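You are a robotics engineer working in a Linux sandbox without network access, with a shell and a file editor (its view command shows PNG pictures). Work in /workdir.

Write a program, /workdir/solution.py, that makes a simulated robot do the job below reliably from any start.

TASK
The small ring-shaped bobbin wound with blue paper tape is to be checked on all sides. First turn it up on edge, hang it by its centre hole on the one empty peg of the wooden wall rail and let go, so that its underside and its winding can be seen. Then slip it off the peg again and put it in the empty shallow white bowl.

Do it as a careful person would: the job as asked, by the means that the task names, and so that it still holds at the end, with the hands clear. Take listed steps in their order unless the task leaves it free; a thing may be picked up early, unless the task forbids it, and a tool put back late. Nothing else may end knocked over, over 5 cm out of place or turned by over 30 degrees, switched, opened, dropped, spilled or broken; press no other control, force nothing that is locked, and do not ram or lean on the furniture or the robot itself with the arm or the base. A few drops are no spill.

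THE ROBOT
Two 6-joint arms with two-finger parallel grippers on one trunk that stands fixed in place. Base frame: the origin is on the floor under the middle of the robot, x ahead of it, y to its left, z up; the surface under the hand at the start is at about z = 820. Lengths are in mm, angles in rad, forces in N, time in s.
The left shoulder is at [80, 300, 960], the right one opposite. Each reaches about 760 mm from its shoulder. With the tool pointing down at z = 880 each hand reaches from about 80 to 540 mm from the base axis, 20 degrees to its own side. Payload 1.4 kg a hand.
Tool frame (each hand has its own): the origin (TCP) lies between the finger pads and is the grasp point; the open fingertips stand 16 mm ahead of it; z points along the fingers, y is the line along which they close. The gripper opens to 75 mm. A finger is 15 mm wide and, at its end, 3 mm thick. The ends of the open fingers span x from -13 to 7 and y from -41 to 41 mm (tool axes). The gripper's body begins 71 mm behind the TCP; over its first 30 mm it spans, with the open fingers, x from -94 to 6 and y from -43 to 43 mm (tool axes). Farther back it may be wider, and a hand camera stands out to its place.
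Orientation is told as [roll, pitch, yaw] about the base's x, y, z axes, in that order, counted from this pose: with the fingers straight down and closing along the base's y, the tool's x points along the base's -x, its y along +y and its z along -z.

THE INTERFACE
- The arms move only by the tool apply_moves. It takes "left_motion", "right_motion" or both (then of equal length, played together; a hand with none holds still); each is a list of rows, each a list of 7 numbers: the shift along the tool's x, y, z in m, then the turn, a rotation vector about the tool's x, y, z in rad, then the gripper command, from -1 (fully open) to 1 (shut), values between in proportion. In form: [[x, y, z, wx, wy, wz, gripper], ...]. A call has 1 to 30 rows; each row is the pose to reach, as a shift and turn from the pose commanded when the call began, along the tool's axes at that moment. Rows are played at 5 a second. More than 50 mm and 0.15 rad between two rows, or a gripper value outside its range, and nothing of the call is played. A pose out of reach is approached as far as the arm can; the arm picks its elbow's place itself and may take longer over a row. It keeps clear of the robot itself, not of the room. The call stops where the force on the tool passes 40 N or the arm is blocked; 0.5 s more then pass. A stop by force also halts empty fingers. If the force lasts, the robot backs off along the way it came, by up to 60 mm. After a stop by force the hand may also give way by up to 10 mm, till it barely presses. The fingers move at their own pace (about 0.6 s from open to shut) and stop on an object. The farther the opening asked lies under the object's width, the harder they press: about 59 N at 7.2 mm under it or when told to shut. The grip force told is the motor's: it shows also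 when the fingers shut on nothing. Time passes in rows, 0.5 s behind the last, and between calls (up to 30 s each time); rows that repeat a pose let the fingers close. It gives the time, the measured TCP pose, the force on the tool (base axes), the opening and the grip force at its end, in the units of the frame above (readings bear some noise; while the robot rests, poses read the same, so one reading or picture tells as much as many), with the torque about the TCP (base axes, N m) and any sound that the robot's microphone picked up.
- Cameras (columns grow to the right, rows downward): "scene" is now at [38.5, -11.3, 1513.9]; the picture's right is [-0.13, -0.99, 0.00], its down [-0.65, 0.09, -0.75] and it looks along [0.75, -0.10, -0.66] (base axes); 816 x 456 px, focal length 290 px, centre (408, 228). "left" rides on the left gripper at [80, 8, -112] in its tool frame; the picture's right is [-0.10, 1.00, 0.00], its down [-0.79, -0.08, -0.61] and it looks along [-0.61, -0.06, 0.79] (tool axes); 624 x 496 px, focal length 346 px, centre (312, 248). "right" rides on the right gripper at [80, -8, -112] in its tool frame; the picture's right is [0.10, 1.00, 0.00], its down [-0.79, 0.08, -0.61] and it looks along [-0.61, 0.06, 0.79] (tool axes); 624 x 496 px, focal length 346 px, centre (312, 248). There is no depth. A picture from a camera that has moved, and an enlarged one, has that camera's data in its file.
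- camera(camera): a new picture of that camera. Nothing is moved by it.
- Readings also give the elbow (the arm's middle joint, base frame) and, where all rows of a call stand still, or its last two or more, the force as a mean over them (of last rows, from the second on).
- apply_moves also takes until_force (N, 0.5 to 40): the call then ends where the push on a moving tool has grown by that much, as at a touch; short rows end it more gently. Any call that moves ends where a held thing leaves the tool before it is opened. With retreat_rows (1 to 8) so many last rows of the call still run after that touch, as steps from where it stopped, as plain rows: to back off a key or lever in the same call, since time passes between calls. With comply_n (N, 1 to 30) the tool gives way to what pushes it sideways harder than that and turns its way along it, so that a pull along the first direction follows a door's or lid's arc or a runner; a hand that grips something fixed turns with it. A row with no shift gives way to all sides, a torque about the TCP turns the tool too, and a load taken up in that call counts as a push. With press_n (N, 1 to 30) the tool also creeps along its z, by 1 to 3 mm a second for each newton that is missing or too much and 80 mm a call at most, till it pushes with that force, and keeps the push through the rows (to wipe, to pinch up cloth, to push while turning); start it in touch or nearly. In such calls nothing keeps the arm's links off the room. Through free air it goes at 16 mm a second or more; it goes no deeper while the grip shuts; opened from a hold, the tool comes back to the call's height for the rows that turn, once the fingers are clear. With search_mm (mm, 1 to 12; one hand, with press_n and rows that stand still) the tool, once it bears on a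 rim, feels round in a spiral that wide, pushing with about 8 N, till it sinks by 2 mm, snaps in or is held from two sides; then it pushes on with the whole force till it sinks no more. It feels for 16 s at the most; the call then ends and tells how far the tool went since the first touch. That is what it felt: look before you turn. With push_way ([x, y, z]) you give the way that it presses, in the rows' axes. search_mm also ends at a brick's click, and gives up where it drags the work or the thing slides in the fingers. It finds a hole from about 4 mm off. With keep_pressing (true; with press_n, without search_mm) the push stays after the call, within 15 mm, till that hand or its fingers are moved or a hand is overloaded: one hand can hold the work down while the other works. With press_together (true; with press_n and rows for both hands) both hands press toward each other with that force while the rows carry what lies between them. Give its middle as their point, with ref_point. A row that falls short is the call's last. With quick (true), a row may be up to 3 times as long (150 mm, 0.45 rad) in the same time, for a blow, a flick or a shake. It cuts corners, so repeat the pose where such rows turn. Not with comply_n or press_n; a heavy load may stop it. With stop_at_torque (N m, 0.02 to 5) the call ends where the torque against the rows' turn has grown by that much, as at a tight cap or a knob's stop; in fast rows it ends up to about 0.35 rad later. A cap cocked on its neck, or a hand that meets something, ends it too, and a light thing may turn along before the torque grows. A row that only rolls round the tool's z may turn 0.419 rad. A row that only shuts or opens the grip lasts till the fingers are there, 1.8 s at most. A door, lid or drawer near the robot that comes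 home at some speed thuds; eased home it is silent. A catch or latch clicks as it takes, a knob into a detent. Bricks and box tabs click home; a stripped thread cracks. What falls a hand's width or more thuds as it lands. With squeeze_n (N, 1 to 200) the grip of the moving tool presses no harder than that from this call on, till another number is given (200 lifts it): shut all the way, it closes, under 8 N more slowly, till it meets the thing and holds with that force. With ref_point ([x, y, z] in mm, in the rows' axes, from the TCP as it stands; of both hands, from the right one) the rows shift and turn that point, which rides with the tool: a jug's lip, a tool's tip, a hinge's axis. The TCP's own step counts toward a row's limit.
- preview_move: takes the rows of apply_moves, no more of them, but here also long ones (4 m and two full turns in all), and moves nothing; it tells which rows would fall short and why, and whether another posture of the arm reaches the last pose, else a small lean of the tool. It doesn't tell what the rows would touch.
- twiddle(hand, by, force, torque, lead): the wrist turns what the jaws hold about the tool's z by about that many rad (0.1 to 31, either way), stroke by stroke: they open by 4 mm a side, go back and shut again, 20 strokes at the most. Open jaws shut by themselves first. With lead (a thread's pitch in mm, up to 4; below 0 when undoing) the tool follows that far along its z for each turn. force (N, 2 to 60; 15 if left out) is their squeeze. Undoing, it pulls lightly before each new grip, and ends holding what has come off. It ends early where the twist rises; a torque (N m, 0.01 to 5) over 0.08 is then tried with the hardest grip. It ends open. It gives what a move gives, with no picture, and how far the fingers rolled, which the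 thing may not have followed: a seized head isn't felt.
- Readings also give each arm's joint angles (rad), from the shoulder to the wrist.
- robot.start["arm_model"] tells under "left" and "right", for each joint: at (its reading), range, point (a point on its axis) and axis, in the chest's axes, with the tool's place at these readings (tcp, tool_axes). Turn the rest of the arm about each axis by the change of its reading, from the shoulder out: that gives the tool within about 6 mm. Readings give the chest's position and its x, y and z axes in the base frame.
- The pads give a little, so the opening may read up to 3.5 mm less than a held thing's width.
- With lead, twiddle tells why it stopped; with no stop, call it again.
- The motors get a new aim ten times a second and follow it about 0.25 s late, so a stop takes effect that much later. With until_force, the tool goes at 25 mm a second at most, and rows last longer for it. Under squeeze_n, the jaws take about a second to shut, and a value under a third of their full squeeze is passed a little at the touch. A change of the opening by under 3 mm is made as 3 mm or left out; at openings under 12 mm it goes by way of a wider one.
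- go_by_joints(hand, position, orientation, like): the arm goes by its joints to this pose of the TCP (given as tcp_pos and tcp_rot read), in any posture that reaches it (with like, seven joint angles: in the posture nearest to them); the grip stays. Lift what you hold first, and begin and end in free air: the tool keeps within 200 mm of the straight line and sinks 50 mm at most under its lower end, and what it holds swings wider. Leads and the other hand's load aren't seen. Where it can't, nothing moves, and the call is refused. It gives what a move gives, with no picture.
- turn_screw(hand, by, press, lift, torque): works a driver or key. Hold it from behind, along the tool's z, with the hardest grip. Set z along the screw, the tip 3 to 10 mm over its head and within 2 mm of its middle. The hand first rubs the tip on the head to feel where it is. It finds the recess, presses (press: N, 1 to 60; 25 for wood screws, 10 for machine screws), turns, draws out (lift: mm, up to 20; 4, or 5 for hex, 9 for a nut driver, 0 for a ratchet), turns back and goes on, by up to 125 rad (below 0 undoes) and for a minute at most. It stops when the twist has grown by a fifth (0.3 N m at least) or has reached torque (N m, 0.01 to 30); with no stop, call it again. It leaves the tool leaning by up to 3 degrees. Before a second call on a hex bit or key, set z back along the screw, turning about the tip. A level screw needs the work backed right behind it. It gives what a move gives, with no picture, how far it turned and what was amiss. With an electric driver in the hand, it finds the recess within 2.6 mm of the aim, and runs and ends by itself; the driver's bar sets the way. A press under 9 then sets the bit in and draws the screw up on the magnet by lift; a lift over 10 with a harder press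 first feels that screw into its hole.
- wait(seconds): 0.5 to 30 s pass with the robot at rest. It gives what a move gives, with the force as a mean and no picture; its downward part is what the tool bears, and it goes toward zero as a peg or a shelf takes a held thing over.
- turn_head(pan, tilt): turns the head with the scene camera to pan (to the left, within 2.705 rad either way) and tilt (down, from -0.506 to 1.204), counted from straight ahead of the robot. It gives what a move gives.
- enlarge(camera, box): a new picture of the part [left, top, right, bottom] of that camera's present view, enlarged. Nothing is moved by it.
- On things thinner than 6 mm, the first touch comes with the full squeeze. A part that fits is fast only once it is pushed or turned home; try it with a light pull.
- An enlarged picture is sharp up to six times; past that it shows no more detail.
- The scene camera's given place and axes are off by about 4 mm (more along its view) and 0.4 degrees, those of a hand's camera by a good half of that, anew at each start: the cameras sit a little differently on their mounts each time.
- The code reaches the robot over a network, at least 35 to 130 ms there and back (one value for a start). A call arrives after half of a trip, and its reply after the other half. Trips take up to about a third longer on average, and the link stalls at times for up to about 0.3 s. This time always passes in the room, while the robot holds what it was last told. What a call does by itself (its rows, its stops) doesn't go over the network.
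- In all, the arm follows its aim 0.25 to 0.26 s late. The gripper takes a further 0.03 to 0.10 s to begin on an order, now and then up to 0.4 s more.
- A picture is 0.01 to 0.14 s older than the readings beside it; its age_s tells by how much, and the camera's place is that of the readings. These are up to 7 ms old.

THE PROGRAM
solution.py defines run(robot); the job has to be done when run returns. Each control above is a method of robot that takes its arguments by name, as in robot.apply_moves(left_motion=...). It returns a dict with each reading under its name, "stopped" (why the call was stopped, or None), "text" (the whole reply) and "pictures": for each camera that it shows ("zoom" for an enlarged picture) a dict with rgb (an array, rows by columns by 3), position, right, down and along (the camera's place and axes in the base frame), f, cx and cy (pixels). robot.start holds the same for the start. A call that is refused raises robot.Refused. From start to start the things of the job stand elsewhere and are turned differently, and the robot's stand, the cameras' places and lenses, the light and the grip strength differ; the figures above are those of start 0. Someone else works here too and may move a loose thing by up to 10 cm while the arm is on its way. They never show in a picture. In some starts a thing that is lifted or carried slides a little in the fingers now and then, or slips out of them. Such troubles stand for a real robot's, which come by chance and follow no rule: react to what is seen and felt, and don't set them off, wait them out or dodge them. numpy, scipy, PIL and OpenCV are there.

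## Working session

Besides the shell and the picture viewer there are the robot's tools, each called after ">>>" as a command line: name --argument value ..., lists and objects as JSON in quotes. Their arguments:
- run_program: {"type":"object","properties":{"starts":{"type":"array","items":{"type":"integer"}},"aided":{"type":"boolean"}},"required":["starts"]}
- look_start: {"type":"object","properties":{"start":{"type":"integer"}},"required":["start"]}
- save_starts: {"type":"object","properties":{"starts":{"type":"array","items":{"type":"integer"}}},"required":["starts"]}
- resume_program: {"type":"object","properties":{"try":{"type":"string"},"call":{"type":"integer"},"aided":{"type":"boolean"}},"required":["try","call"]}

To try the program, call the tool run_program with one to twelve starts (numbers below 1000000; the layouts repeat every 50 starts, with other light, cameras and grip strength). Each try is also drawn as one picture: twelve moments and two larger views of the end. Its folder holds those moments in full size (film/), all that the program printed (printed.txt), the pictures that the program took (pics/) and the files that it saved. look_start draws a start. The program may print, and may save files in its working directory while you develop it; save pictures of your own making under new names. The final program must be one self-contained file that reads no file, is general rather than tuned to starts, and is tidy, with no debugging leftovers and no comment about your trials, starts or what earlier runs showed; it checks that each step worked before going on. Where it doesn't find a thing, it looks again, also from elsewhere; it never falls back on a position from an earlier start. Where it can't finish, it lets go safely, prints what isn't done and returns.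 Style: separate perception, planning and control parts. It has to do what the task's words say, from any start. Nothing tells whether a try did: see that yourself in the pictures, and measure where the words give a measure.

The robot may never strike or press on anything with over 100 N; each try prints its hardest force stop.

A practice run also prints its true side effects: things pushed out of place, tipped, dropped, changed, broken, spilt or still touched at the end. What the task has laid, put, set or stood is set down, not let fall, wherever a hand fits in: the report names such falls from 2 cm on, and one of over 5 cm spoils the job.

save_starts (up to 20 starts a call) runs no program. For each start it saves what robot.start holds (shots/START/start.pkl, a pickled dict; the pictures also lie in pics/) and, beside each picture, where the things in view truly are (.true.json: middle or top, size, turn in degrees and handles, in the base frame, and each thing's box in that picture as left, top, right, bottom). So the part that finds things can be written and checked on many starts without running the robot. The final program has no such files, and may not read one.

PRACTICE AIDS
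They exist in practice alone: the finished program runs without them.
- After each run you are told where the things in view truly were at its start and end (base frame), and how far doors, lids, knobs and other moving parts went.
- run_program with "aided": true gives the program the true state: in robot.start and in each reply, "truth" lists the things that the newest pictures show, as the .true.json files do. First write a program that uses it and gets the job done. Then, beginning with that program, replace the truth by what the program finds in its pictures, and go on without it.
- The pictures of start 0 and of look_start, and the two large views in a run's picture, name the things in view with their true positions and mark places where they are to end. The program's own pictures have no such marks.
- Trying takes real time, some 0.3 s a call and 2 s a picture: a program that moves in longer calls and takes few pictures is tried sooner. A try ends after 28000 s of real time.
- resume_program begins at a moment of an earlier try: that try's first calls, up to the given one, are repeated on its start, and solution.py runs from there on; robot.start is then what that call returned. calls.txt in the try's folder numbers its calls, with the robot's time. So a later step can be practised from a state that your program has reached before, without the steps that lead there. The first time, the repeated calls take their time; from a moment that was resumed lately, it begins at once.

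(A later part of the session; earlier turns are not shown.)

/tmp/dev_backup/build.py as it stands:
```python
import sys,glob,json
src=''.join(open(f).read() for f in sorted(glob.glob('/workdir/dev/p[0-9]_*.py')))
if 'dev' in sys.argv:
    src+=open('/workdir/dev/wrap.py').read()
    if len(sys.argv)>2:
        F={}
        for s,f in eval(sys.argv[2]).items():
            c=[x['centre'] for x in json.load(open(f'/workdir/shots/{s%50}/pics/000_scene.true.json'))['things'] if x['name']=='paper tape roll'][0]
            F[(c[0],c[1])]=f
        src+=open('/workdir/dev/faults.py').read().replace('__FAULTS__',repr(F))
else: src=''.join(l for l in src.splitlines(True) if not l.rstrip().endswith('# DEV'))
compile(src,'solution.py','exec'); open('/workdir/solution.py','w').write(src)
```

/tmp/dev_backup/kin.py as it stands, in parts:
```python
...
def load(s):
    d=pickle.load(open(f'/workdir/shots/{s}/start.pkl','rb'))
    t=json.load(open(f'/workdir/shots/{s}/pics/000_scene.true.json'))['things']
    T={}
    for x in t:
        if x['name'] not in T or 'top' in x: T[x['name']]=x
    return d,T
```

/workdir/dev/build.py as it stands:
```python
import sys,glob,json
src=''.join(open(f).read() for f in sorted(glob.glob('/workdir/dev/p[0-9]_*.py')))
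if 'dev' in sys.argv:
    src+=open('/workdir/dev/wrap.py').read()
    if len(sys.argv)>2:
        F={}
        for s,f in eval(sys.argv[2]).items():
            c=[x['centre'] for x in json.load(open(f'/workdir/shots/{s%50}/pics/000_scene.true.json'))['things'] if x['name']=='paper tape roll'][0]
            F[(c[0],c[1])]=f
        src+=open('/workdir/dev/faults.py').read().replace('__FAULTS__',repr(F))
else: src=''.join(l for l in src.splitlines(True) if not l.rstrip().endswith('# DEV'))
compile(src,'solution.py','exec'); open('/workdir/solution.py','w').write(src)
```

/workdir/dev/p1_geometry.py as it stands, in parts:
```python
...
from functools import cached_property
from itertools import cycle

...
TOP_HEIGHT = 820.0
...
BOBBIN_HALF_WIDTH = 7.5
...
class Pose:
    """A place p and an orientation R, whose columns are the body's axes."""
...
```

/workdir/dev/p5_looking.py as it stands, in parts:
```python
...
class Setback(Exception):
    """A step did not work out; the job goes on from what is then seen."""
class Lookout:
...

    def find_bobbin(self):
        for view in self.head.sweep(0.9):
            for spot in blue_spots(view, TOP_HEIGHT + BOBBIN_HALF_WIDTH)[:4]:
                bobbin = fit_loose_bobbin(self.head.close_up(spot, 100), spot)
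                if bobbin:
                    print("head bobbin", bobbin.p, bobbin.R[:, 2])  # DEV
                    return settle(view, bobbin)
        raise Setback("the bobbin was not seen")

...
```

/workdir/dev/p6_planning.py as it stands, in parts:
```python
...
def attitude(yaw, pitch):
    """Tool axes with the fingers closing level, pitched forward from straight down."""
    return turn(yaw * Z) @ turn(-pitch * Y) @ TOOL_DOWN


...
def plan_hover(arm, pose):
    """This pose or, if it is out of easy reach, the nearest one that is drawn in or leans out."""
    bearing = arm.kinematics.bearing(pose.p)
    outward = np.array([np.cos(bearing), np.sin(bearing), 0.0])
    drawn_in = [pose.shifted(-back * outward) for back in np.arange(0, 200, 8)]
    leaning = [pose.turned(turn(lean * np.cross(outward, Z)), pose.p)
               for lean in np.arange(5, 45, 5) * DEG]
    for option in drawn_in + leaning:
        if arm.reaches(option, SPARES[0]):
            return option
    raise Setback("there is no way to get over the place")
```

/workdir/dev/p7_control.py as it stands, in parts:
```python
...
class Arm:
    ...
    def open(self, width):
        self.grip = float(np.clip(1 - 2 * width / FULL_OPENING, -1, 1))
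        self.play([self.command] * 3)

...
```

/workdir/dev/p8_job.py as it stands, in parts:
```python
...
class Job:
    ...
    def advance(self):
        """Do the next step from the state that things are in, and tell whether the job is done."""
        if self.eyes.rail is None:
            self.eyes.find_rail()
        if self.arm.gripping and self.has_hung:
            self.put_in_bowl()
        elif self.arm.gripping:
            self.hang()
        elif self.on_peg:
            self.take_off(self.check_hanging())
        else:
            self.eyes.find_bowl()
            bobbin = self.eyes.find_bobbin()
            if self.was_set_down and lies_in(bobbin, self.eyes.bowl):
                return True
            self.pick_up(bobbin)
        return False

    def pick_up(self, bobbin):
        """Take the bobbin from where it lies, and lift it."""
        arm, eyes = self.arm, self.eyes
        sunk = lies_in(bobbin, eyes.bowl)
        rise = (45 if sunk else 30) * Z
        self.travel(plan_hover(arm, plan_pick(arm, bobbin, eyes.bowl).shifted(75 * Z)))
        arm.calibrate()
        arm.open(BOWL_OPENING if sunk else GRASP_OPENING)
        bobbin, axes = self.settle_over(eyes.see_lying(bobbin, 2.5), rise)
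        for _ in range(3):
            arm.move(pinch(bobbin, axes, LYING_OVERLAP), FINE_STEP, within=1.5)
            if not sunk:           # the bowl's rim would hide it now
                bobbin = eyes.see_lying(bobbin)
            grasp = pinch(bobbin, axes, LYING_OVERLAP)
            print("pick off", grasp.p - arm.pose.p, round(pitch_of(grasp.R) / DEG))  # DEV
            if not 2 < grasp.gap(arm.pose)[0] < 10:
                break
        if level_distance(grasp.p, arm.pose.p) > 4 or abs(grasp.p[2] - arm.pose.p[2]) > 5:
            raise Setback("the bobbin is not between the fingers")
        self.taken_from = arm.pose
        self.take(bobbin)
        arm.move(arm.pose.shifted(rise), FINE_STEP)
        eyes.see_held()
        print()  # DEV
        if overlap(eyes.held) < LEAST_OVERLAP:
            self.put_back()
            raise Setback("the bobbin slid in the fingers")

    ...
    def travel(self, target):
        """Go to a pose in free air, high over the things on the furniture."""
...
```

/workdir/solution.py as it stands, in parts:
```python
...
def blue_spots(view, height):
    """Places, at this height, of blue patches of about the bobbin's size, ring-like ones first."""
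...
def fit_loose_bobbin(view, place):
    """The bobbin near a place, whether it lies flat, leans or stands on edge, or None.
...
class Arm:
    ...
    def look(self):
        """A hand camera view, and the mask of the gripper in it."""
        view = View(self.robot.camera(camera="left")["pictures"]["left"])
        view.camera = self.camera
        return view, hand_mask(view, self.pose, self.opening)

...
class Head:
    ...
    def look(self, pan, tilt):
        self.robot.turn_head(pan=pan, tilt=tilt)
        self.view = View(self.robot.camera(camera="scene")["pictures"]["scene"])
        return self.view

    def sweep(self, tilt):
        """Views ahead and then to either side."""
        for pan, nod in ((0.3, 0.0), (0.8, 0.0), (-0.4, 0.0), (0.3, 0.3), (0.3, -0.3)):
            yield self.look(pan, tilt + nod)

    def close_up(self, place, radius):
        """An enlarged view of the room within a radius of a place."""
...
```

View /workdir/runs/015_start38/film.png

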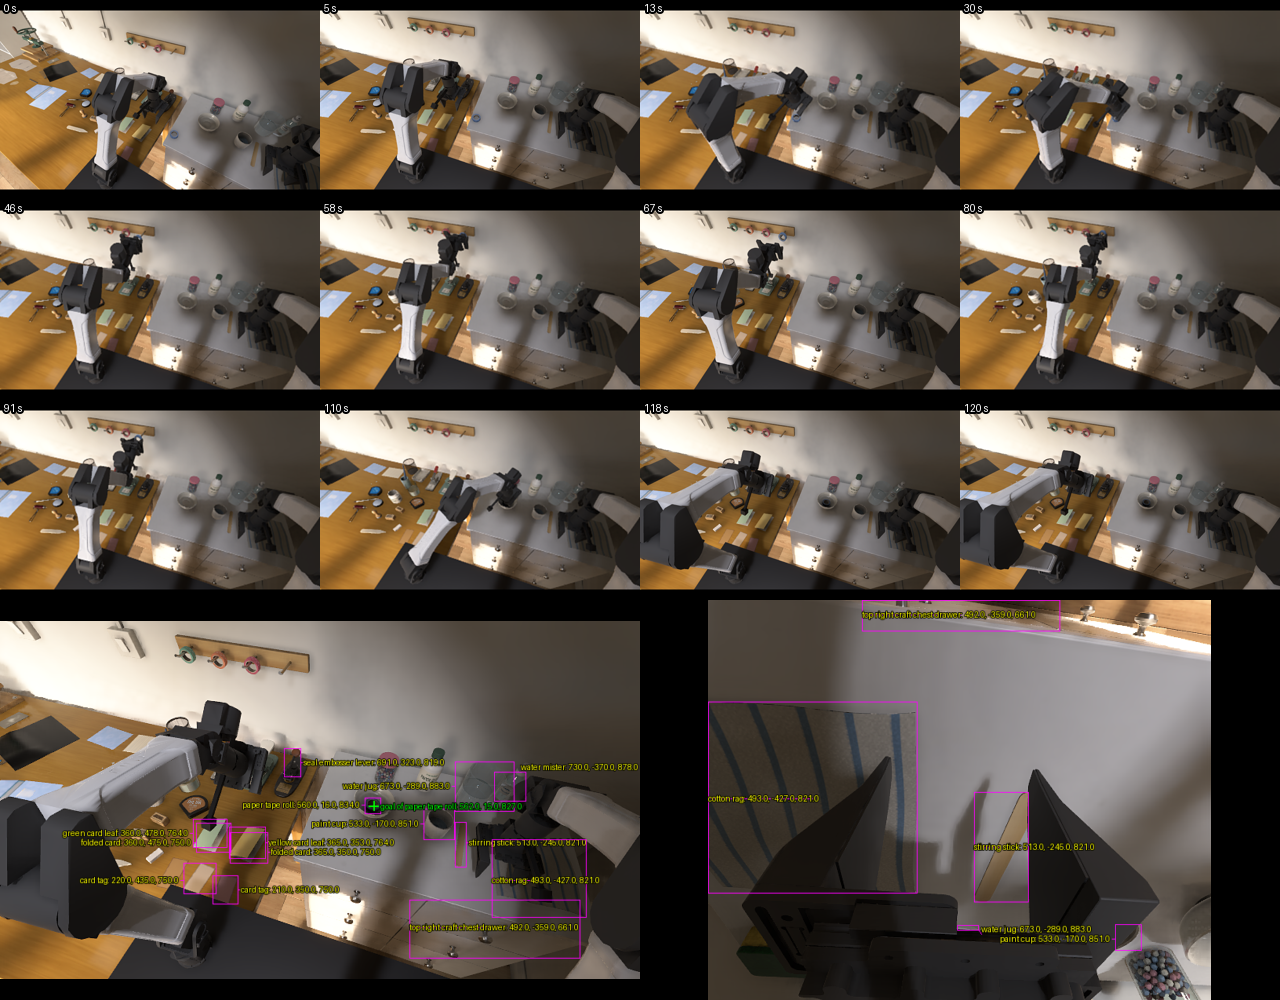

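```bash
cd /workdir && cat runs/015_start38/dev.txt; echo; cat runs/015_start39/dev.txt; ls runs/015_start38 runs/015_start38/pics | head -80
```

```text
head peg [ 750.4  349.8 1116.9]
head bowl [559.6  18.7 861.9]
head bobbin [398.9 158.6 837.2] [ 0. -0.  1.]
[13] mount [ 0.1  0.7 -3.9] 0.99
[15] lying [ 1.7 -2.8  1. ] 0.93
[17] lying [ 0.1 -0.8 -0.8] 0.95
[19] lying [ 1.  -0.8 -1.1] 0.87
pick off [ 1.9 -1.  -1. ] 22
[23] lying [-0.6  1.   0.4] 0.88
pick off [-4.   1.4 -0.3] 22
[27] lying [ 0.3  0.5 -0.1] 0.88
pick off [-1.9  1.  -0.8] 22
[30] 0.86 held [-1.6 -0.3 13.5] 22 11.9 41.7 
[33] 0.92 held [-3.1 -0.4 15.8] 19 10.0 41.7 rail [ 2.9 -1.8  3.1] [-4.  -1.   0.8] 0.89 183 at peg [-136.3    4.   -25.8]
[35] 0.93 held [-2.6 -0.3 14.7] 20 11.1 41.7 rail [-0.3 -3.3  0.6] [-0.1 -0.1 -0.2] 0.86 167 at peg [-105.5    3.1    4.9]
[37] 0.91 held [-2.5 -0.3 14.5] 21 11.3 41.7 rail [-0.1  0.1  0.1] [ 0. -0.  0.] 0.87 168 at peg [-103.9    0.5    3.9]
[39] 0.92 held [-2.5 -0.3 14.5] 21 11.2 41.7 rail [-0.2 -0.4  0.4] [-0.   0.1  0.1] 0.87 152 at peg [-72.1   0.9   3.7]
[41] 0.86 held [-2.8 -0.4 15.1] 20 10.7 41.7 rail [-0.9 -0.7  0.9] [-0.1  0.8  0.1] 0.84 138 at peg [-42.6   0.   -0.5]
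[43] 0.86 held [-3.3 -0.3 15.5] 21 10.6 41.7 rail [-0.2  0.3  0.9] [ 0.3  0.3 -0.3] 0.82 149 at peg [-43.9  -0.7  -7.6]
[48] rail [ 1.2  4.2 -0.5] [ 0.  -1.   0.2] 0.89 203 hanging [-47.4  -1.2 -11.9] [ 1. -0.  0.] 0.95
head bowl [559.5  18.8 861.9]
[53] rail [-0.8 -3.7  0.4] [-0.1  0.6 -0. ] 0.81 160 hanging [-46.4  -1.1 -11.8] [ 1. -0.  0.] 0.92
[55] rail [ 0.6 -0.2 -1.2] [ 0.2 -1.5 -0.5] 0.77 162 hanging [-47.6  -1.2 -11.6] [ 1.  0. -0.] 0.92
[59] 0.88 held [-4.2 -0.3 11. ] 28 16.1 41.8 rail [-0.7  2.6  0.7] [-0.3 -0.7  0.5] 0.82 142 at peg [-44.4  -2.5   4. ]
[61] 0.88 held [-4.3 -0.3 11.1] 28 16.0 41.8 rail [-0.2  0.4 -0.3] [-0.   0.7  0.2] 0.8 148 at peg [-47.2  -1.4   2.6]
[65] 0.95 held [-4.3 -0.3 10.9] 28 16.2 41.8 rail [-0.4 -0.3  0.7] [-0.   1.1  0.2] 0.83 147 at peg [-72.1   1.7   2.9]
[67] 0.93 held [-3.9 -0.4 10.4] 28 16.5 41.8 
[70] 0.89 held [-2.9 -0.1  9.1] 29 17.2 41.8 bowl [ 0.6 -7.9  2.8] [-0.2  0.7 -0.2] 0.85 130
[74] 0.9 held [-2.8 -0.2  8.9] 29 17.3 41.8 bowl [0.2 0.5 0.7] [ 0.1 -0.7  0. ] 0.84 131
bowl off [ 0.9  0.5 -1.1] 31
[76] bowl [ 0.4 -0.3 -0.9] [-0.3  0.2 -0. ] 0.77 109
bowl off [ 1.5 -0.6 -1.5] 31
head bowl [559.4  18.7 862. ]
head bobbin [548.   19.9 843.7] [ 0.  0. -1.]
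Done: the bobbin has hung on the peg and now lies in the bowl.

head peg [ 799.9  346.3 1124.9]
head bowl [541.7 -48.  871.6]
head bobbin [495.9 100.7 845.1] [-0.  0.  1.]
[13] mount [ 0.  -0.1  0.7] 0.99
[15] lying [-6.5 -7.2  3.7] 0.96
[17] lying [ 0.4 -0.9  0.1] 0.97
[19] lying [ 0.2 -0.8 -1.4] 0.95
pick off [-0.2 -0.4 -1.4] 22
[22] 0.9 held [-2.6 -0.2 13.3] 22 12.6 42.5 
[25] 0.96 held [-3.9 -0.2 15.3] 21 11.0 42.5 rail [-1.9  0.9  1. ] [ 0.  -0.3  0.8] 0.9 185 at peg [-131.    -0.3  -20.8]
[27] 0.95 held [-3.6 -0.2 14.8] 22 11.5 42.5 rail [-1.1 -4.1  0. ] [-0.1  0.  -0.3] 0.87 160 at peg [-103.2    4.     7.3]
[29] 0.95 held [-3.6 -0.2 14.7] 22 11.5 42.5 rail [-0.3  0.1  1.2] [0.  0.1 0.1] 0.87 163 at peg [-103.     0.5    3.8]
[31] 0.94 held [-3.6 -0.2 14.8] 22 11.5 42.5 rail [-0.3 -0.2 -0.8] [0.  0.1 0.1] 0.88 152 at peg [-72.3   0.4   7.7]
[33] 0.88 held [-3.5 -0.3 14.7] 22 11.6 42.5 rail [-1.1 -0.2  0.8] [-0.1  0.6  0.2] 0.83 152 at peg [-44.6  -0.1   0.1]
[35] 0.89 held [-3.8 -0.2 15.1] 22 11.3 42.5 rail [0.1 0.4 0.3] [ 0.1  0.4 -0.3] 0.81 150 at peg [-43.8  -0.3  -8.2]
[40] rail [1.9 3.6 1.1] [ 0.1 -1.   0.2] 0.89 206 hanging [-47.    0.3 -11.7] [1. 0. 0.] 0.95
head bowl [542.8 -47.9 870.4]
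[45] rail [-3.1 -3.6 -1.1] [ 0.2  0.5 -0.1] 0.83 156 hanging [-46.1   0.4 -11.3] [1. 0. 0.] 0.92
[49] rail [ 0.1 -0.   1.8] [-0.3  0.1  0. ] 0.81 159 hanging [-46.1   0.5 -11.6] [1. 0. 0.] 0.93
[52] rail [ 0.2  0.3 -2.4] [ 0.  -1.4 -0.3] 0.79 166 hanging [-47.    0.5 -11.2] [ 1.  0. -0.] 0.93
[54] rail [-0.3  2.7 -0.8] [ 0.3 -0.1  0.2] 0.8 166 hanging [-47.    0.5 -10.6] [ 1.  0. -0.] 0.93
[56] rail [-0.1  0.8  0.1] [-0.1 -0.2  0.1] 0.8 167 hanging [-47.    0.6 -10.7] [ 1.  0. -0.] 0.93
[61] 0.9 held [-4.  -0.2 11.6] 33 16.1 42.5 rail [-0.3 -1.2  1.8] [-0.2  0.2 -0. ] 0.78 162 at peg [-45.1   0.9   2. ]
[63] 0.95 held [-4.2 -0.2 11.9] 33 15.9 42.5 rail [-0.4  0.7 -0.2] [0.2 1.1 0.4] 0.83 138 at peg [-70.8  -1.    3.9]
[65] 0.95 held [-4.  -0.2 11.7] 33 16.0 42.5 
[68] 0.93 held [-3.  -0.1 10.3] 33 16.6 42.5 bowl [-4.9 -7.3 -1.2] [-0.8  0.4 -0.2] 0.87 151
[71] 0.93 held [-2.8 -0.   9.9] 33 16.8 42.5 bowl [ 0.  -0.4  0.2] [-0.2  0.1 -0. ] 0.84 132
bowl off [0.3 0.5 0.6] 33
[74] bowl [ 1.  -0.1 -1. ] [0.1 0.2 0. ] 0.79 109
bowl off [-0.5  1.2 -2.4] 33
head bowl [541.3 -47.9 871.9]
head bobbin [530.4 -46.9 855.5] [ 0. -0. -1.]
Done: the bobbin has hung on the peg and now lies in the bowl.
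runs/015_start38:
calls.txt
dev.txt
film
film.png
log.jsonl
pics
printed.txt
solution.py

runs/015_start38/pics:
000_left.json
000_left.png
000_right.json
000_right.png
000_scene.json
000_scene.png
002_scene.json
002_scene.png
003_zoom.json
003_zoom.png
005_scene.json
005_scene.png
006_zoom.json
006_zoom.png
008_scene.json
008_scene.png
009_zoom.json
009_zoom.png
014_left.json
014_left.png
016_left.json
016_left.png
018_left.json
018_left.png
021_left.json
021_left.png
025_left.json
025_left.png
030_left.json
030_left.png
034_left.json
034_left.png
038_left.json
038_left.png
040_left.json
040_left.png
043_left.json
043_left.png
045_left.json
045_left.png
048_left.json
048_left.png
050_left.json
050_left.png
057_left.json
057_left.png
059_scene.json
059_scene.png
060_zoom.json
060_zoom.png
062_left.json
062_left.png
065_left.json
065_left.png
070_left.json
070_left.png
072_left.json
072_left.png
077_left.json
077_left.png
080_left.json
080_left.png
084_left.json
084_left.png
089_left.json
089_left.png
091_left.json
091_left.png
099_scene.json
```

```bash
cd /workdir/dev && cat faults.py; python3 - <<'EOF'
import json,glob,numpy as np
B=[];P=[];D=[]
for s in range(40):
    try: T=json.load(open(f'/workdir/shots/{s}/pics/000_scene.true.json'))['things']
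    except Exception as e: continue
    for t in T:
        if t['name']=='paper tape roll' and t['centre'][2]<900: B.append(t['centre'])
        if 'peg' in t['name']: P.append(t.get('top',t.get('centre')))
        if t['name']=='bead dish' and 'top' in t: D.append(t['top'])
for n,A in (('bobbin',B),('peg',P),('dish',D)):
    A=np.array(A); print(n,len(A),A.min(0),A.max(0))
EOF
```

```text
# development only: faults chosen by where the bobbin lies at the start
_FAULTS=__FAULTS__
_drop=[None]
_call=_Log.__getattr__
def _getattr(s,name):
    f=_call(s,name)
    def call(**k):
        if name=='apply_moves' and _drop[0]:
            _drop[0][0]-=1
            if _drop[0][0]<0:
                rows=[list(r) for r in k['left_motion']]; i=min(int(len(rows)*_drop[0][1]),len(rows)-1); _drop[0]=None
                rows=rows[:i+1]+[rows[i][:6]+[-0.5]]*2+rows[i:]
                rows=(rows+rows[-1:]*3)
                while len(rows)>30: rows.pop(-2) if rows[-2]==rows[-1] else rows.pop(0)
                k=dict(k,left_motion=rows); print('   STOP injected drop')
        return f(**k)
    return call
_Log.__getattr__=_getattr
def _once(cls,name,before=None,after=None,nth=1):
    f=getattr(cls,name); n=[0]
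    def g(self,*a,**k):
        n[0]+=1
        if n[0]==nth and before: before(self)
        r=f(self,*a,**k)
        return after(self,r) if n[0]==nth and after else r
    setattr(cls,name,g)
_run2=run
def run(robot):
    c=[t['centre'] for t in robot.start['truth'] if t['name']=='paper tape roll' and t['centre'][2]<900][0]
    for (x,y),fault in _FAULTS.items():
        if abs(x-c[0])+abs(y-c[1])<3:
            print('fault',fault); kind=fault[0]
            if kind=='drop': _once(Job,fault[1],before=lambda s,f=fault:_drop.__setitem__(0,list(f[2:])))
            if kind=='bobbin': _once(Lookout,'find_bobbin',after=lambda s,r,f=fault:r.shifted(np.array(f[1:],float)))
            if kind=='bowl': _once(Job,'put_in_bowl',before=lambda s,f=fault:setattr(s.eyes,'bowl',s.eyes.bowl.shifted(np.array(f[1:],float))))
            if kind=='fail':
                def bad(s,*a,**k): raise Setback('injected')
                setattr(globals()[fault[1]],fault[2],bad)
    _run2(robot)
bobbin 40 [252.  49. 827.] [685. 201. 827.]
peg 40 [ 650.  295. 1119.] [ 800.  395. 1119.]
dish 40 [ 400. -128.  827.] [618.  55. 827.]
```

```bash
cd /workdir/dev && python3 - <<'EOF'
def rep(f,a,b):
    s=open(f).read(); assert s.count(a)==1,(f,a,s.count(a)); open(f,'w').write(s.replace(a,b))
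rep('p1_geometry.py','from itertools import cycle','from itertools import chain, cycle')
rep('p5_looking.py','''    def find_bobbin(self):
        for view in self.head.sweep(0.9):
            for spot in blue_spots(view, TOP_HEIGHT + BOBBIN_HALF_WIDTH)[:4]:
                bobbin = fit_loose_bobbin(self.head.close_up(spot, 100), spot)
''','''    def find_bobbin(self, hand_views):
        """The loose bobbin, as the head sees it or else as one of the hand camera's views does."""
        for view in chain(self.head.sweep(0.9), hand_views):
            for spot in blue_spots(view, TOP_HEIGHT + BOBBIN_HALF_WIDTH)[:4]:
                close = self.head.close_up(spot, 100) if view is self.head.view else view
                bobbin = fit_loose_bobbin(close, spot)
''')
rep('p6_planning.py','''    raise Setback("there is no way to get over the place")
''','''    raise Setback("there is no way to get over the place")


def plan_survey(arm, rail):
    """Tool poses at several distances from the wall, with the hand camera looking at the top."""
    shoulder = arm.kinematics.points[0]
    places = [np.array([rail.p[0] - gap, shoulder[1] - 200, TOP_HEIGHT + 190]) for gap in (420, 260)]
    return [plan_hover(arm, Pose(place, attitude(0.0, 0.0))) for place in places]
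''')
rep('p8_job.py','bobbin = self.eyes.find_bobbin()','bobbin = self.eyes.find_bobbin(self.survey())')
rep('p8_job.py','''    def pick_up(self, bobbin):
''','''    def survey(self):
        """Hand camera views from over the top, for a bobbin that is hidden from the head."""
        for pose in plan_survey(self.arm, self.eyes.rail):
            self.travel(pose)
            yield self.arm.look()[0]

    def pick_up(self, bobbin):
''')
rep('faults.py','''            if kind=='fail':''','''            if kind=='blind':
                _bs=blue_spots
                globals()['blue_spots']=lambda v,h: [] if v.size[0]==816 else _bs(v,h)
            if kind=='fail':''')
EOF
python3 build.py && awk 'length>100 {print FNR": "$0}' ../solution.py
python3 - <<'EOF'
import json
for s in range(40):
    T=json.load(open(f'/workdir/shots/{s}/pics/000_scene.true.json'))['things']
    b=[t['centre'] for t in T if t['name']=='paper tape roll' and t['centre'][2]<900][0]
    p=[t.get('top',t.get('centre')) for t in T if 'peg' in t['name']][0]
    print(s,b[:2],p[0],b[0]-p[0]-35,end=' | ')
EOF
```

```text
975:     places = [np.array([rail.p[0] - gap, shoulder[1] - 200, TOP_HEIGHT + 190]) for gap in (420, 260)]
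0 [435.0, 49.0] 700.0 -300.0 | 1 [443.0, 164.0] 800.0 -392.0 | 2 [376.0, 126.0] 750.0 -409.0 | 3 [469.0, 87.0] 750.0 -316.0 | 4 [366.0, 49.0] 750.0 -419.0 | 5 [452.0, 162.0] 750.0 -333.0 | 6 [319.0, 107.0] 700.0 -416.0 | 7 [437.0, 105.0] 700.0 -298.0 | 8 [491.0, 81.0] 700.0 -244.0 | 9 [498.0, 186.0] 750.0 -287.0 | 10 [462.0, 122.0] 800.0 -373.0 | 11 [546.0, 165.0] 750.0 -239.0 | 12 [518.0, 159.0] 750.0 -267.0 | 13 [575.0, 151.0] 800.0 -260.0 | 14 [470.0, 201.0] 750.0 -315.0 | 15 [459.0, 60.0] 750.0 -326.0 | 16 [428.0, 102.0] 800.0 -407.0 | 17 [468.0, 121.0] 700.0 -267.0 | 18 [515.0, 194.0] 700.0 -220.0 | 19 [535.0, 76.0] 750.0 -250.0 | 20 [505.0, 154.0] 800.0 -330.0 | 21 [417.0, 147.0] 800.0 -418.0 | 22 [546.0, 128.0] 750.0 -239.0 | 23 [414.0, 160.0] 750.0 -371.0 | 24 [568.0, 156.0] 750.0 -217.0 | 25 [568.0, 129.0] 800.0 -267.0 | 26 [507.0, 164.0] 750.0 -278.0 | 27 [434.0, 101.0] 700.0 -301.0 | 28 [473.0, 118.0] 800.0 -362.0 | 29 [503.0, 133.0] 750.0 -282.0 | 30 [528.0, 57.0] 750.0 -257.0 | 31 [446.0, 166.0] 700.0 -289.0 | 32 [577.0, 121.0] 750.0 -208.0 | 33 [685.0, 155.0] 800.0 -150.0 | 34 [408.0, 82.0] 800.0 -427.0 | 35 [508.0, 127.0] 750.0 -277.0 | 36 [252.0, 163.0] 650.0 -433.0 | 37 [515.0, 136.0] 800.0 -320.0 | 38 [407.0, 157.0] 750.0 -378.0 | 39 [502.0, 101.0] 800.0 -333.0 | 
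```

```bash
cd /workdir/dev && python3 - <<'EOF'
def rep(f,a,b):
    s=open(f).read(); assert s.count(a)==1,(f,a,s.count(a)); open(f,'w').write(s.replace(a,b))
rep('p6_planning.py','''    shoulder = arm.kinematics.points[0]
    places = [np.array([rail.p[0] - gap, shoulder[1] - 200, TOP_HEIGHT + 190]) for gap in (420, 260)]
''','''    side = arm.kinematics.points[0][1] - 200
    places = [np.array([rail.p[0] - gap, side, TOP_HEIGHT + 190]) for gap in (420, 260)]
''')
EOF
python3 build.py dev "{36:('blind',),33:('blind',),12:('blind',),4:('blind',)}"
```

```text
(no output)
```

>>> run_program --starts '[36,33,12,4]' --aided true

```text
start 36: the program ran to its end; ended at 126 s after 89 calls; force stops 0; side effects: none; picture: runs/016_start36/film.png
truly, at the start (base frame, mm): paper tape roll middle [252.0, 163.0, 827.0], turned 11.0 degrees; fourth tape peg top [650.0, 345.0, 1119.0], turned -90.0 degrees; bead dish top [426.0, 9.0, 827.0], turned -51.0 degrees; stirring stick middle [295.0, -245.0, 821.0], turned -6.0 degrees; cotton rag middle [393.0, -427.0, 821.0], its own corners [[286.0, -330.0, 821.0], [294.0, -528.0, 821.0], [493.0, -520.0, 821.0], [485.0, -323.0, 821.0]], 100% lying open; paint cup middle [315.0, -170.0, 851.0], turned -90.0 degrees; water jug middle [573.0, -289.0, 883.0], turned 70.0 degrees; yellow card leaf middle [265.0, 353.0, 764.0], turned to 158.0 degrees (shut 180.0, open 0.0); seal embosser ram middle [546.0, 325.0, 771.0], slid to 0.0 (shut 0.0, open 6.0); folded card middle [265.0, 350.0, 750.0], turned -95.0 degrees; seal embosser lever middle [591.0, 323.0, 819.0], turned to -0.0 degrees (shut 0.0, open 24.0); seal embosser middle [565.0, 324.0, 776.0], turned -93.0 degrees; top right craft chest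 drawer middle [392.0, -359.0, 661.0], slid to 0.0 (shut 0.0, open 343.0); water mister middle [630.0, -370.0, 878.0], turned -90.0 degrees; corner rounder middle [555.0, 450.0, 776.0], turned -91.0 degrees; green card leaf middle [260.0, 478.0, 764.0], turned to 158.0 degrees (shut 180.0, open 0.0)
truly, at the end (base frame, mm): paper tape roll middle [425.0, 12.0, 834.0], turned -2.0 degrees; fourth tape peg top [650.0, 345.0, 1119.0], turned -90.0 degrees; bead dish top [426.0, 10.0, 827.0], turned -51.0 degrees; stirring stick middle [295.0, -245.0, 821.0], turned -6.0 degrees; cotton rag middle [393.0, -427.0, 821.0], its own corners [[286.0, -330.0, 821.0], [294.0, -528.0, 821.0], [493.0, -520.0, 821.0], [485.0, -323.0, 821.0]], 100% lying open; paint cup middle [315.0, -170.0, 851.0], turned -90.0 degrees; water jug middle [573.0, -289.0, 883.0], turned 70.0 degrees; bead dish middle [426.0, 10.0, 842.0], turned -51.0 degrees; bead jar lid middle [590.0, 0.0, 909.0], turned -90.0 degrees; bead jar middle [590.0, 0.0, 866.0], turned -90.0 degrees; water mister middle [630.0, -370.0, 878.0], turned -90.0 degrees; glue bottle middle [600.0, -130.0, 894.0], turned -82.0 degrees; sponge middle [600.0, -470.0, 836.0]; lid middle [600.0, -130.0, 963.0], turned -82.0 degrees; seal embosser lever middle [591.0, 323.0, 819.0], turned to -0.0 degrees (shut 0.0, open 24.0); seal embosser ram middle [546.0, 325.0, 771.0], slid to 0.0 (shut 0.0, open 6.0)
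truly, parts that move: yellow card leaf turns from 180 (shut) to 0 (open) degrees: 158 at the start, 158 to 158 on the way, 158 at the end; seal embosser ram slides from 0 (shut) to 6 (open) mm: 0 at the start, 0 to 0 on the way, 0 at the end; seal embosser lever turns from 0 (shut) to 24 (open) degrees: -0 at the start, -0 to -0 on the way, -0 at the end; top right craft chest drawer slides from 0 (shut) to 343 (open) mm: 0 at the start, 0 to 0 on the way, 0 at the end; green card leaf turns from 180 (shut) to 0 (open) degrees: 158 at the start, 158 to 158 on the way, 158 at the end; corner rounder lever turns from 0 (shut) to 24 (open) degrees: -0 at the start, -0 to -0 on the way, -0 at the end; top left craft chest drawer slides from 0 (shut) to 343 (open) mm: 0 at the start, 0 to 0 on the way, 0 at the end
fault ('blind',)
Done: the bobbin has hung on the peg and now lies in the bowl.
real 156 cpu 23

start 33: the program ran to its end; ended at 398 s after 253 calls; force stops 0; side effects: none; picture: runs/016_start33/film.png
truly, at the start (base frame, mm): paper tape roll middle [685.0, 155.0, 827.0], turned -71.0 degrees; fourth tape peg top [800.0, 345.0, 1119.0], turned -90.0 degrees; bead dish top [524.0, -11.0, 827.0], turned -149.0 degrees; yellow card leaf middle [415.0, 353.0, 764.0], turned to 158.0 degrees (shut 180.0, open 0.0); folded card middle [415.0, 350.0, 750.0], turned -95.0 degrees; stirring stick middle [561.0, -245.0, 821.0], turned -6.0 degrees; card tag middle [260.0, 350.0, 750.0], turned -81.0 degrees; cotton rag middle [543.0, -427.0, 821.0], its own corners [[436.0, -330.0, 821.0], [444.0, -528.0, 821.0], [643.0, -520.0, 821.0], [635.0, -323.0, 821.0]], 100% lying open; green card leaf middle [410.0, 478.0, 764.0], turned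 to 158.0 degrees (shut 180.0, open 0.0); folded card middle [410.0, 475.0, 750.0], turned -87.0 degrees; paint cup middle [581.0, -170.0, 851.0], turned -90.0 degrees; card tag middle [270.0, 435.0, 750.0], turned -94.0 degrees; top right craft chest drawer middle [542.0, -359.0, 661.0], slid to 0.0 (shut 0.0, open 343.0); card tag middle [265.0, 515.0, 750.0], turned -84.0 degrees; bead dish middle [524.0, -11.0, 842.0], turned -149.0 degrees; ink pad lid middle [485.0, 585.0, 762.0], turned -78.0 degrees
truly, at the end (base frame, mm): paper tape roll middle [519.0, -7.0, 834.0], turned -109.0 degrees; fourth tape peg top [800.0, 345.0, 1119.0], turned -90.0 degrees; bead dish top [520.0, -7.0, 827.0], turned -150.0 degrees; stirring stick middle [561.0, -245.0, 821.0], turned -6.0 degrees; cotton rag middle [543.0, -427.0, 821.0], its own corners [[436.0, -330.0, 821.0], [444.0, -528.0, 821.0], [643.0, -520.0, 821.0], [635.0, -323.0, 821.0]], 100% lying open; yellow card leaf middle [415.0, 353.0, 764.0], turned to 158.0 degrees (shut 180.0, open 0.0); folded card middle [415.0, 350.0, 750.0], turned -95.0 degrees; paint cup middle [581.0, -170.0, 851.0], turned -90.0 degrees; green card leaf middle [410.0, 478.0, 764.0], turned to 158.0 degrees (shut 180.0, open 0.0); card tag middle [260.0, 350.0, 750.0], turned -81.0 degrees; folded card middle [410.0, 475.0, 750.0], turned -87.0 degrees; top right craft chest drawer middle [542.0, -359.0, 661.0], slid to 0.0 (shut 0.0, open 343.0); card tag middle [270.0, 435.0, 750.0], turned -94.0 degrees; bead dish middle [520.0, -7.0, 842.0], turned -150.0 degrees; card tag middle [265.0, 515.0, 750.0], turned -84.0 degrees; water jug middle [723.0, -289.0, 883.0], turned 70.0 degrees
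truly, parts that move: yellow card leaf turns from 180 (shut) to 0 (open) degrees: 158 at the start, 158 to 158 on the way, 158 at the end; green card leaf turns from 180 (shut) to 0 (open) degrees: 158 at the start, 158 to 158 on the way, 158 at the end; top right craft chest drawer slides from 0 (shut) to 343 (open) mm: 0 at the start, 0 to 0 on the way, 0 at the end; seal embosser lever turns from 0 (shut) to 24 (open) degrees: -0 at the start, -0 to -0 on the way, -0 at the end; top left craft chest drawer slides from 0 (shut) to 343 (open) mm: 0 at the start, 0 to 0 on the way, 0 at the end; corner rounder lever turns from 0 (shut) to 24 (open) degrees: -0 at the start, -0 to -0 on the way, -0 at the end
fault ('blind',)
Setback: the bobbin was not seen.
Setback: the bobbin was not seen.
Setback: the bobbin was not seen.
Setback: the bobbin was not seen.
Setback: the bobbin was not seen.
Setback: the bobbin was not seen.
Setback: the bobbin was not seen.
Setback: the bobbin was not seen.
Not done: the bobbin was not seen to lie in the bowl.
real 463 cpu 127

start 12: the program ran to its end; ended at 182 s after 114 calls; force stops 0; side effects: none; picture: runs/016_start12/film.png
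truly, at the start (base frame, mm): paper tape roll middle [518.0, 159.0, 827.0], turned 83.0 degrees; fourth tape peg top [750.0, 395.0, 1119.0], turned -90.0 degrees; bead dish top [465.0, 20.0, 827.0], turned -38.0 degrees; stirring stick middle [460.0, -217.0, 821.0], turned -6.0 degrees; cotton rag middle [493.0, -377.0, 821.0], its own corners [[386.0, -280.0, 821.0], [394.0, -478.0, 821.0], [593.0, -470.0, 821.0], [585.0, -273.0, 821.0]], 100% lying open; yellow card leaf middle [365.0, 403.0, 764.0], turned to 158.0 degrees (shut 180.0, open 0.0); folded card middle [365.0, 400.0, 750.0], turned -95.0 degrees; paint cup middle [480.0, -142.0, 851.0], turned -90.0 degrees; top right craft chest drawer middle [492.0, -309.0, 661.0], slid to 0.0 (shut 0.0, open 343.0); card tag middle [210.0, 400.0, 750.0], turned -81.0 degrees; green card leaf middle [360.0, 528.0, 764.0], turned to 158.0 degrees (shut 180.0, open 0.0); folded card middle [360.0, 525.0, 750.0], turned -87.0 degrees; water jug middle [673.0, -239.0, 883.0], turned 70.0 degrees; bead dish middle [465.0, 20.0, 842.0], turned -38.0 degrees; seal embosser middle [665.0, 374.0, 776.0], turned -93.0 degrees; seal embosser lever middle [691.0, 373.0, 819.0], turned to -0.0 degrees (shut 0.0, open 24.0)
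truly, at the end (base frame, mm): paper tape roll middle [463.0, 21.0, 834.0], turned 65.0 degrees; fourth tape peg top [750.0, 395.0, 1119.0], turned -90.0 degrees; bead dish top [465.0, 20.0, 827.0], turned -38.0 degrees; stirring stick middle [460.0, -217.0, 821.0], turned -6.0 degrees; cotton rag middle [493.0, -377.0, 821.0], its own corners [[386.0, -280.0, 821.0], [394.0, -478.0, 821.0], [593.0, -470.0, 821.0], [585.0, -273.0, 821.0]], 100% lying open; paint cup middle [480.0, -142.0, 851.0], turned -90.0 degrees; bead dish middle [465.0, 20.0, 842.0], turned -38.0 degrees; top right craft chest drawer middle [492.0, -309.0, 661.0], slid to 0.0 (shut 0.0, open 343.0); water jug middle [673.0, -239.0, 883.0], turned 70.0 degrees; sponge middle [700.0, -420.0, 836.0]; water mister middle [730.0, -320.0, 878.0], turned -90.0 degrees; mister pump head middle [730.0, -320.0, 884.0], turned -90.0 degrees; mister button middle [730.0, -320.0, 953.0], slid to -0.0 (shut 0.0, open 7.0); yellow card leaf middle [365.0, 403.0, 764.0], turned to 158.0 degrees (shut 180.0, open 0.0); bead jar lid middle [690.0, 50.0, 909.0], turned -90.0 degrees; folded card middle [365.0, 400.0, 750.0], turned -95.0 degrees
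truly, parts that move: yellow card leaf turns from 180 (shut) to 0 (open) degrees: 158 at the start, 158 to 158 on the way, 158 at the end; top right craft chest drawer slides from 0 (shut) to 343 (open) mm: 0 at the start, 0 to 0 on the way, 0 at the end; green card leaf turns from 180 (shut) to 0 (open) degrees: 158 at the start, 158 to 158 on the way, 158 at the end; seal embosser lever turns from 0 (shut) to 24 (open) degrees: -0 at the start, -0 to -0 on the way, -0 at the end; mister button slides from 0 (shut) to 7 (open) mm: -0 at the start, -0 to -0 on the way, -0 at the end; top left craft chest drawer slides from 0 (shut) to 343 (open) mm: 0 at the start, 0 to 0 on the way, 0 at the end; corner rounder lever turns from 0 (shut) to 24 (open) degrees: -0 at the start, -0 to -0 on the way, -0 at the end; seal embosser ram slides from 0 (shut) to 6 (open) mm: 0 at the start, 0 to 0 on the way, 0 at the end
fault ('blind',)
Setback: the bobbin lies out of reach.
Done: the bobbin has hung on the peg and now lies in the bowl.
real 239 cpu 60

start 4: the program ran to its end; ended at 462 s after 334 calls; force stops 0; side effects: none; picture: runs/016_start4/film.png
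truly, at the start (base frame, mm): paper tape roll middle [366.0, 49.0, 827.0], turned -163.0 degrees; fourth tape peg top [750.0, 345.0, 1119.0], turned -90.0 degrees; bead dish top [501.0, -24.0, 827.0], turned 37.0 degrees; stirring stick middle [391.0, -245.0, 821.0], turned -6.0 degrees; paint cup middle [411.0, -170.0, 851.0], turned -90.0 degrees; yellow card leaf middle [365.0, 353.0, 764.0], turned to 158.0 degrees (shut 180.0, open 0.0); folded card middle [365.0, 350.0, 750.0], turned -95.0 degrees; cotton rag middle [493.0, -427.0, 821.0], its own corners [[386.0, -330.0, 821.0], [394.0, -528.0, 821.0], [593.0, -520.0, 821.0], [585.0, -323.0, 821.0]], 100% lying open; green card leaf middle [360.0, 478.0, 764.0], turned to 158.0 degrees (shut 180.0, open 0.0); folded card middle [360.0, 475.0, 750.0], turned -87.0 degrees; card tag middle [210.0, 350.0, 750.0], turned -81.0 degrees; top right craft chest drawer middle [492.0, -359.0, 661.0], slid to 0.0 (shut 0.0, open 343.0); card tag middle [220.0, 435.0, 750.0], turned -94.0 degrees; seal embosser ram middle [646.0, 325.0, 771.0], slid to 0.0 (shut 0.0, open 6.0); water jug middle [673.0, -289.0, 883.0], turned 70.0 degrees; bead dish middle [501.0, -24.0, 842.0], turned 37.0 degrees
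truly, at the end (base frame, mm): paper tape roll middle [499.0, -23.0, 834.0], turned -163.0 degrees; fourth tape peg top [750.0, 345.0, 1119.0], turned -90.0 degrees; bead dish top [501.0, -24.0, 827.0], turned 37.0 degrees; stirring stick middle [391.0, -245.0, 821.0], turned -6.0 degrees; paint cup middle [411.0, -170.0, 851.0], turned -90.0 degrees; cotton rag middle [493.0, -427.0, 821.0], its own corners [[386.0, -330.0, 821.0], [394.0, -528.0, 821.0], [593.0, -520.0, 821.0], [585.0, -323.0, 821.0]], 100% lying open; yellow card leaf middle [365.0, 353.0, 764.0], turned to 158.0 degrees (shut 180.0, open 0.0); folded card middle [365.0, 350.0, 750.0], turned -95.0 degrees; top right craft chest drawer middle [492.0, -359.0, 661.0], slid to 0.0 (shut 0.0, open 343.0); green card leaf middle [360.0, 478.0, 764.0], turned to 158.0 degrees (shut 180.0, open 0.0); folded card middle [360.0, 475.0, 750.0], turned -87.0 degrees; water jug middle [673.0, -289.0, 883.0], turned 70.0 degrees; bead dish middle [501.0, -24.0, 842.0], turned 37.0 degrees; card tag middle [220.0, 435.0, 750.0], turned -94.0 degrees; seal embosser ram middle [646.0, 325.0, 771.0], slid to 0.0 (shut 0.0, open 6.0); seal embosser lever middle [691.0, 323.0, 819.0], turned to -0.0 degrees (shut 0.0, open 24.0)
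truly, parts that move: yellow card leaf turns from 180 (shut) to 0 (open) degrees: 158 at the start, 158 to 158 on the way, 158 at the end; green card leaf turns from 180 (shut) to 0 (open) degrees: 158 at the start, 158 to 158 on the way, 158 at the end; top right craft chest drawer slides from 0 (shut) to 343 (open) mm: 0 at the start, 0 to 0 on the way, 0 at the end; seal embosser ram slides from 0 (shut) to 6 (open) mm: 0 at the start, 0 to 0 on the way, 0 at the end; seal embosser lever turns from 0 (shut) to 24 (open) degrees: -0 at the start, -0 to -0 on the way, -0 at the end; mister button slides from 0 (shut) to 7 (open) mm: -0 at the start, -0 to -0 on the way, -0 at the end; top left craft chest drawer slides from 0 (shut) to 343 (open) mm: 0 at the start, 0 to 0 on the way, 0 at the end; corner rounder lever turns from 0 (shut) to 24 (open) degrees: -0 at the start, -0 to -0 on the way, -0 at the end
fault ('blind',)
Setback: the bobbin is not under the hand.
Setback: the bobbin lies out of reach.
Setback: the bobbin was not seen.
Setback: the bobbin was not seen.
Setback: the bobbin lies out of reach.
Setback: the bobbin is not under the hand.
Setback: the bobbin was not seen.
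Setback: the bobbin is not under the hand.
Not done: the bobbin was not seen to lie in the bowl.
real 574 cpu 170
```

```bash
cd /workdir && for s in 36 33 12 4; do echo == $s; grep -n "head bobbin\|Setback\|lying\|Done" runs/016_start$s/dev.txt | cut -c1-220 | head -30; done; cat dev/mont.py; cat dev/lib.py | head -40
```

```text
== 36
3:[19] 252,163,827/0 dish 426,9,842/0 head bobbin [246.1 166.8 830.8] [-0. -0.  1.]
5:[24] 252,163,827/0 dish 426,9,842/0 lying [ 2.4 -0.4  0.6] 0.98
6:[26] 252,163,827/0 dish 426,9,842/0 lying [ 0.  -0.8 -1. ] 0.97
7:[28] 252,163,827/0 dish 426,9,842/0 lying [-0.3 -1.  -0.8] 0.91
28:[87] 425,12,834/0 dish 426,10,842/0 [89] 425,12,834/0 dish 426,10,842/0 head bobbin [424.4  19.7 835.7] [-0. -0.  1.]
29:Done: the bobbin has hung on the peg and now lies in the bowl.
== 33
3:[19] 685,155,827/0 dish 524,-11,842/0 [21] 685,155,827/0 dish 524,-11,842/0 head bobbin [681.4 155.4 830.8] [-0.  0.  1.]
5:[26] 685,155,827/0 dish 524,-11,842/0 lying [ 0.5 -4.1  3.1] 0.96
6:[28] 685,155,827/0 dish 524,-11,842/0 lying [ 0.  -0.1  0.2] 0.94
7:[30] 685,155,827/0 dish 524,-11,842/0 lying [ 2.9  1.9 -0.9] 0.94
9:[34] 685,155,827/0 dish 524,-11,842/0 lying [-0.4  0.2  0.2] 0.94
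31:[108] 519,-7,834/0 dish 520,-7,842/0 [110] 519,-7,834/0 dish 520,-7,842/0 Setback: the bobbin was not seen.
33:[127] 519,-7,834/0 dish 520,-7,842/0 [129] 519,-7,834/0 dish 520,-7,842/0 Setback: the bobbin was not seen.
35:[146] 519,-7,834/0 dish 520,-7,842/0 [148] 519,-7,834/0 dish 520,-7,842/0 Setback: the bobbin was not seen.
37:[165] 519,-7,834/0 dish 520,-7,842/0 [167] 519,-7,834/0 dish 520,-7,842/0 Setback: the bobbin was not seen.
39:[184] 519,-7,834/0 dish 520,-7,842/0 [186] 519,-7,834/0 dish 520,-7,842/0 Setback: the bobbin was not seen.
41:[209] 519,-7,834/0 dish 520,-7,842/0 [211] 519,-7,834/0 dish 520,-7,842/0 Setback: the bobbin was not seen.
43:[228] 519,-7,834/0 dish 520,-7,842/0 [230] 519,-7,834/0 dish 520,-7,842/0 Setback: the bobbin was not seen.
45:[250] 519,-7,834/0 dish 520,-7,842/0 [252] 519,-7,834/0 dish 520,-7,842/0 Setback: the bobbin was not seen.
== 12
3:[19] 518,159,827/0 dish 465,20,842/0 head bobbin [523.8 150.2 844.3] [-0.1  0.   1. ]
5:[24] 518,159,827/0 dish 465,20,842/0 lying [-20.4  -3.3  10.2] 0.97
6:[26] 518,159,827/0 dish 465,20,842/0 lying [-0.5 -0.2  0.1] 0.97
7:[28] 518,159,827/0 dish 465,20,842/0 lying [ 0.6  1.5 -1.7] 0.96
30:[95] 463,21,834/0 dish 465,20,842/0 head bobbin [ 968.5 -569.5  822.9] [ 0.1 -0.1  1. ]
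31:Setback: the bobbin lies out of reach.
33:[112] 463,21,834/0 dish 465,20,842/0 [114] 463,21,834/0 dish 465,20,842/0 head bobbin [459.8  11.4 840.4] [-0.  0.  1.]
34:Done: the bobbin has hung on the peg and now lies in the bowl.
== 4
3:[19] 366,49,827/0 dish 501,-24,842/0 head bobbin [365.8  51.4 828.5] [-0.  0.  1.]
5:[24] 366,49,827/0 dish 501,-24,842/0 lying [-1.1 -3.2  2.2] 0.96
6:[26] 366,49,827/0 dish 501,-24,842/0 lying [ 0.2 -0.8 -0.2] 0.94
7:[28] 366,49,827/0 dish 501,-24,842/0 lying [ 0.9 -1.9 -1.5] 0.91
9:[32] 366,49,827/0 dish 501,-24,842/0 lying [-0.4 -0.   0.2] 0.92
11:[35] 366,49,827/0 dish 501,-24,842/0 lying [ 1.1  1.6 -0.3] 0.92
32:[109] 499,-23,834/0 dish 501,-24,842/0 head bobbin [603.7 433.9 798.8] [0.1 0.4 0.9]
33:[113] 499,-23,834/0 Setback: the bobbin is not under the hand.
35:[143] 499,-23,834/0 dish 501,-24,842/0 head bobbin [585.9 477.9 742.3] [ 0.7 -0.1  0.7]
36:Setback: the bobbin lies out of reach.
38:[172] 499,-23,834/0 dish 501,-24,842/0 [174] 499,-23,834/0 dish 501,-24,842/0 Setback: the bobbin was not seen.
40:[203] 499,-23,834/0 dish 501,-24,842/0 [205] 499,-23,834/0 dish 501,-24,842/0 Setback: the bobbin was not seen.
42:[234] 499,-23,834/0 dish 501,-24,842/0 head bobbin [585.4 478.  742.3] [ 0.7 -0.   0.7]
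43:Setback: the bobbin lies out of reach.
45:[263] 499,-23,834/0 dish 501,-24,842/0 head bobbin [556.4 393.9 842.7] [ 0.8 -0.6 -0. ]
46:[267] 499,-23,834/0 Setback: the bobbin is not under the hand.
48:[297] 499,-23,834/0 dish 501,-24,842/0 [299] 499,-23,834/0 dish 501,-24,842/0 Setback: the bobbin was not seen.
50:[328] 499,-23,834/0 dish 501,-24,842/0 head bobbin [592.1 426.7 797.2] [ 0.5 -0.1  0.9]
51:[332] 499,-23,834/0 Setback: the bobbin is not under the hand.
import sys,cv2,numpy as np
def mont(files,out,cols=2,scale=1.0,labels=None):
    ims=[]
    for i,f in enumerate(files):
        im=cv2.imread(f) if isinstance(f,str) else f.copy()
        if scale!=1: im=cv2.resize(im,None,fx=scale,fy=scale,interpolation=cv2.INTER_AREA if scale<1 else cv2.INTER_CUBIC)
        lab=labels[i] if labels else (f[-32:] if isinstance(f,str) else str(i))
        cv2.putText(im,lab,(4,14),0,0.45,(0,255,255),1)
        ims.append(im)
    h=max(i.shape[0] for i in ims);w=max(i.shape[1] for i in ims)
    rows=(len(ims)+cols-1)//cols
    M=np.zeros((rows*h,cols*w,3),np.uint8)
    for k,im in enumerate(ims):
        r,c=divmod(k,cols);M[r*h:r*h+im.shape[0],c*w:c*w+im.shape[1]]=im
    cv2.imwrite(out,M)
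if __name__=='__main__':
    mont(sys.argv[4:],sys.argv[1],int(sys.argv[2]),float(sys.argv[3]))
import glob,json,os,pickle,sys,types
import numpy as np, cv2
np.set_printoptions(precision=2,suppress=True,linewidth=200)
def source(): return ''.join(open(f).read() for f in sorted(glob.glob('/workdir/dev/p[0-9]_*.py')))
S=types.ModuleType('S'); sys.modules['S']=S; exec(compile(source(),'src','exec'),S.__dict__)
def pic(path):
    path=path.replace('.png','')
    p=json.load(open(path+'.json')); p['rgb']=cv2.imread(path+'.png')[...,::-1]; return S.View(p)
def start(s):
    d=pickle.load(open(f'/workdir/shots/{s}/start.pkl','rb'))
    T={}
    for x in json.load(open(f'/workdir/shots/{s}/pics/000_scene.true.json'))['things']:
        if x['name'] not in T or 'top' in x: T[x['name']]=x
    return d,dict(ring=np.array(T['paper tape roll']['centre']),peg=np.array(T['fourth tape peg']['top']),bowl=np.array(T['bead dish']['top']))
def tool(r): return S.Pose(np.array(r['left_tcp_pos']),S.Rotation.from_euler('xyz',r['left_tcp_rot']).as_matrix()@S.TOOL_DOWN)
def draw(view,items,k=1,hidden=None,crop=None):
    im=cv2.resize(view.rgb[...,::-1].astype(np.uint8),None,fx=k,fy=k,interpolation=cv2.INTER_CUBIC)
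    if hidden is not None:
        m=cv2.resize(hidden.astype(np.uint8),None,fx=k,fy=k,interpolation=cv2.INTER_NEAREST); cv2.drawContours(im,cv2.findContours(m,cv2.RETR_LIST,cv2.CHAIN_APPROX_NONE)[0],-1,(255,128,0),1)
    allp=[]
    for shape,pose in items:
        _,px,n,c=S.trace(view,shape,pose,hidden)
        if not len(px): continue
        off,st=S.nearest_edges(view,px,n,c,2); allp.append(px)
        for p,o,s in zip(px,off,st):
            cv2.circle(im,tuple(np.rint(((p+.5)*k-.5)*8).astype(int)),8,(0,255,0) if s>.5 and abs(o)<1.5 else (0,0,255),-1,shift=3)
    if crop and allp:
        px=np.vstack(allp); lo=np.maximum(px.min(0)-crop,0)*k; hi=(px.max(0)+crop)*k
        im=np.ascontiguousarray(im[int(lo[1]):int(hi[1]),int(lo[0]):int(hi[0])])
    return im
from mont import mont
```

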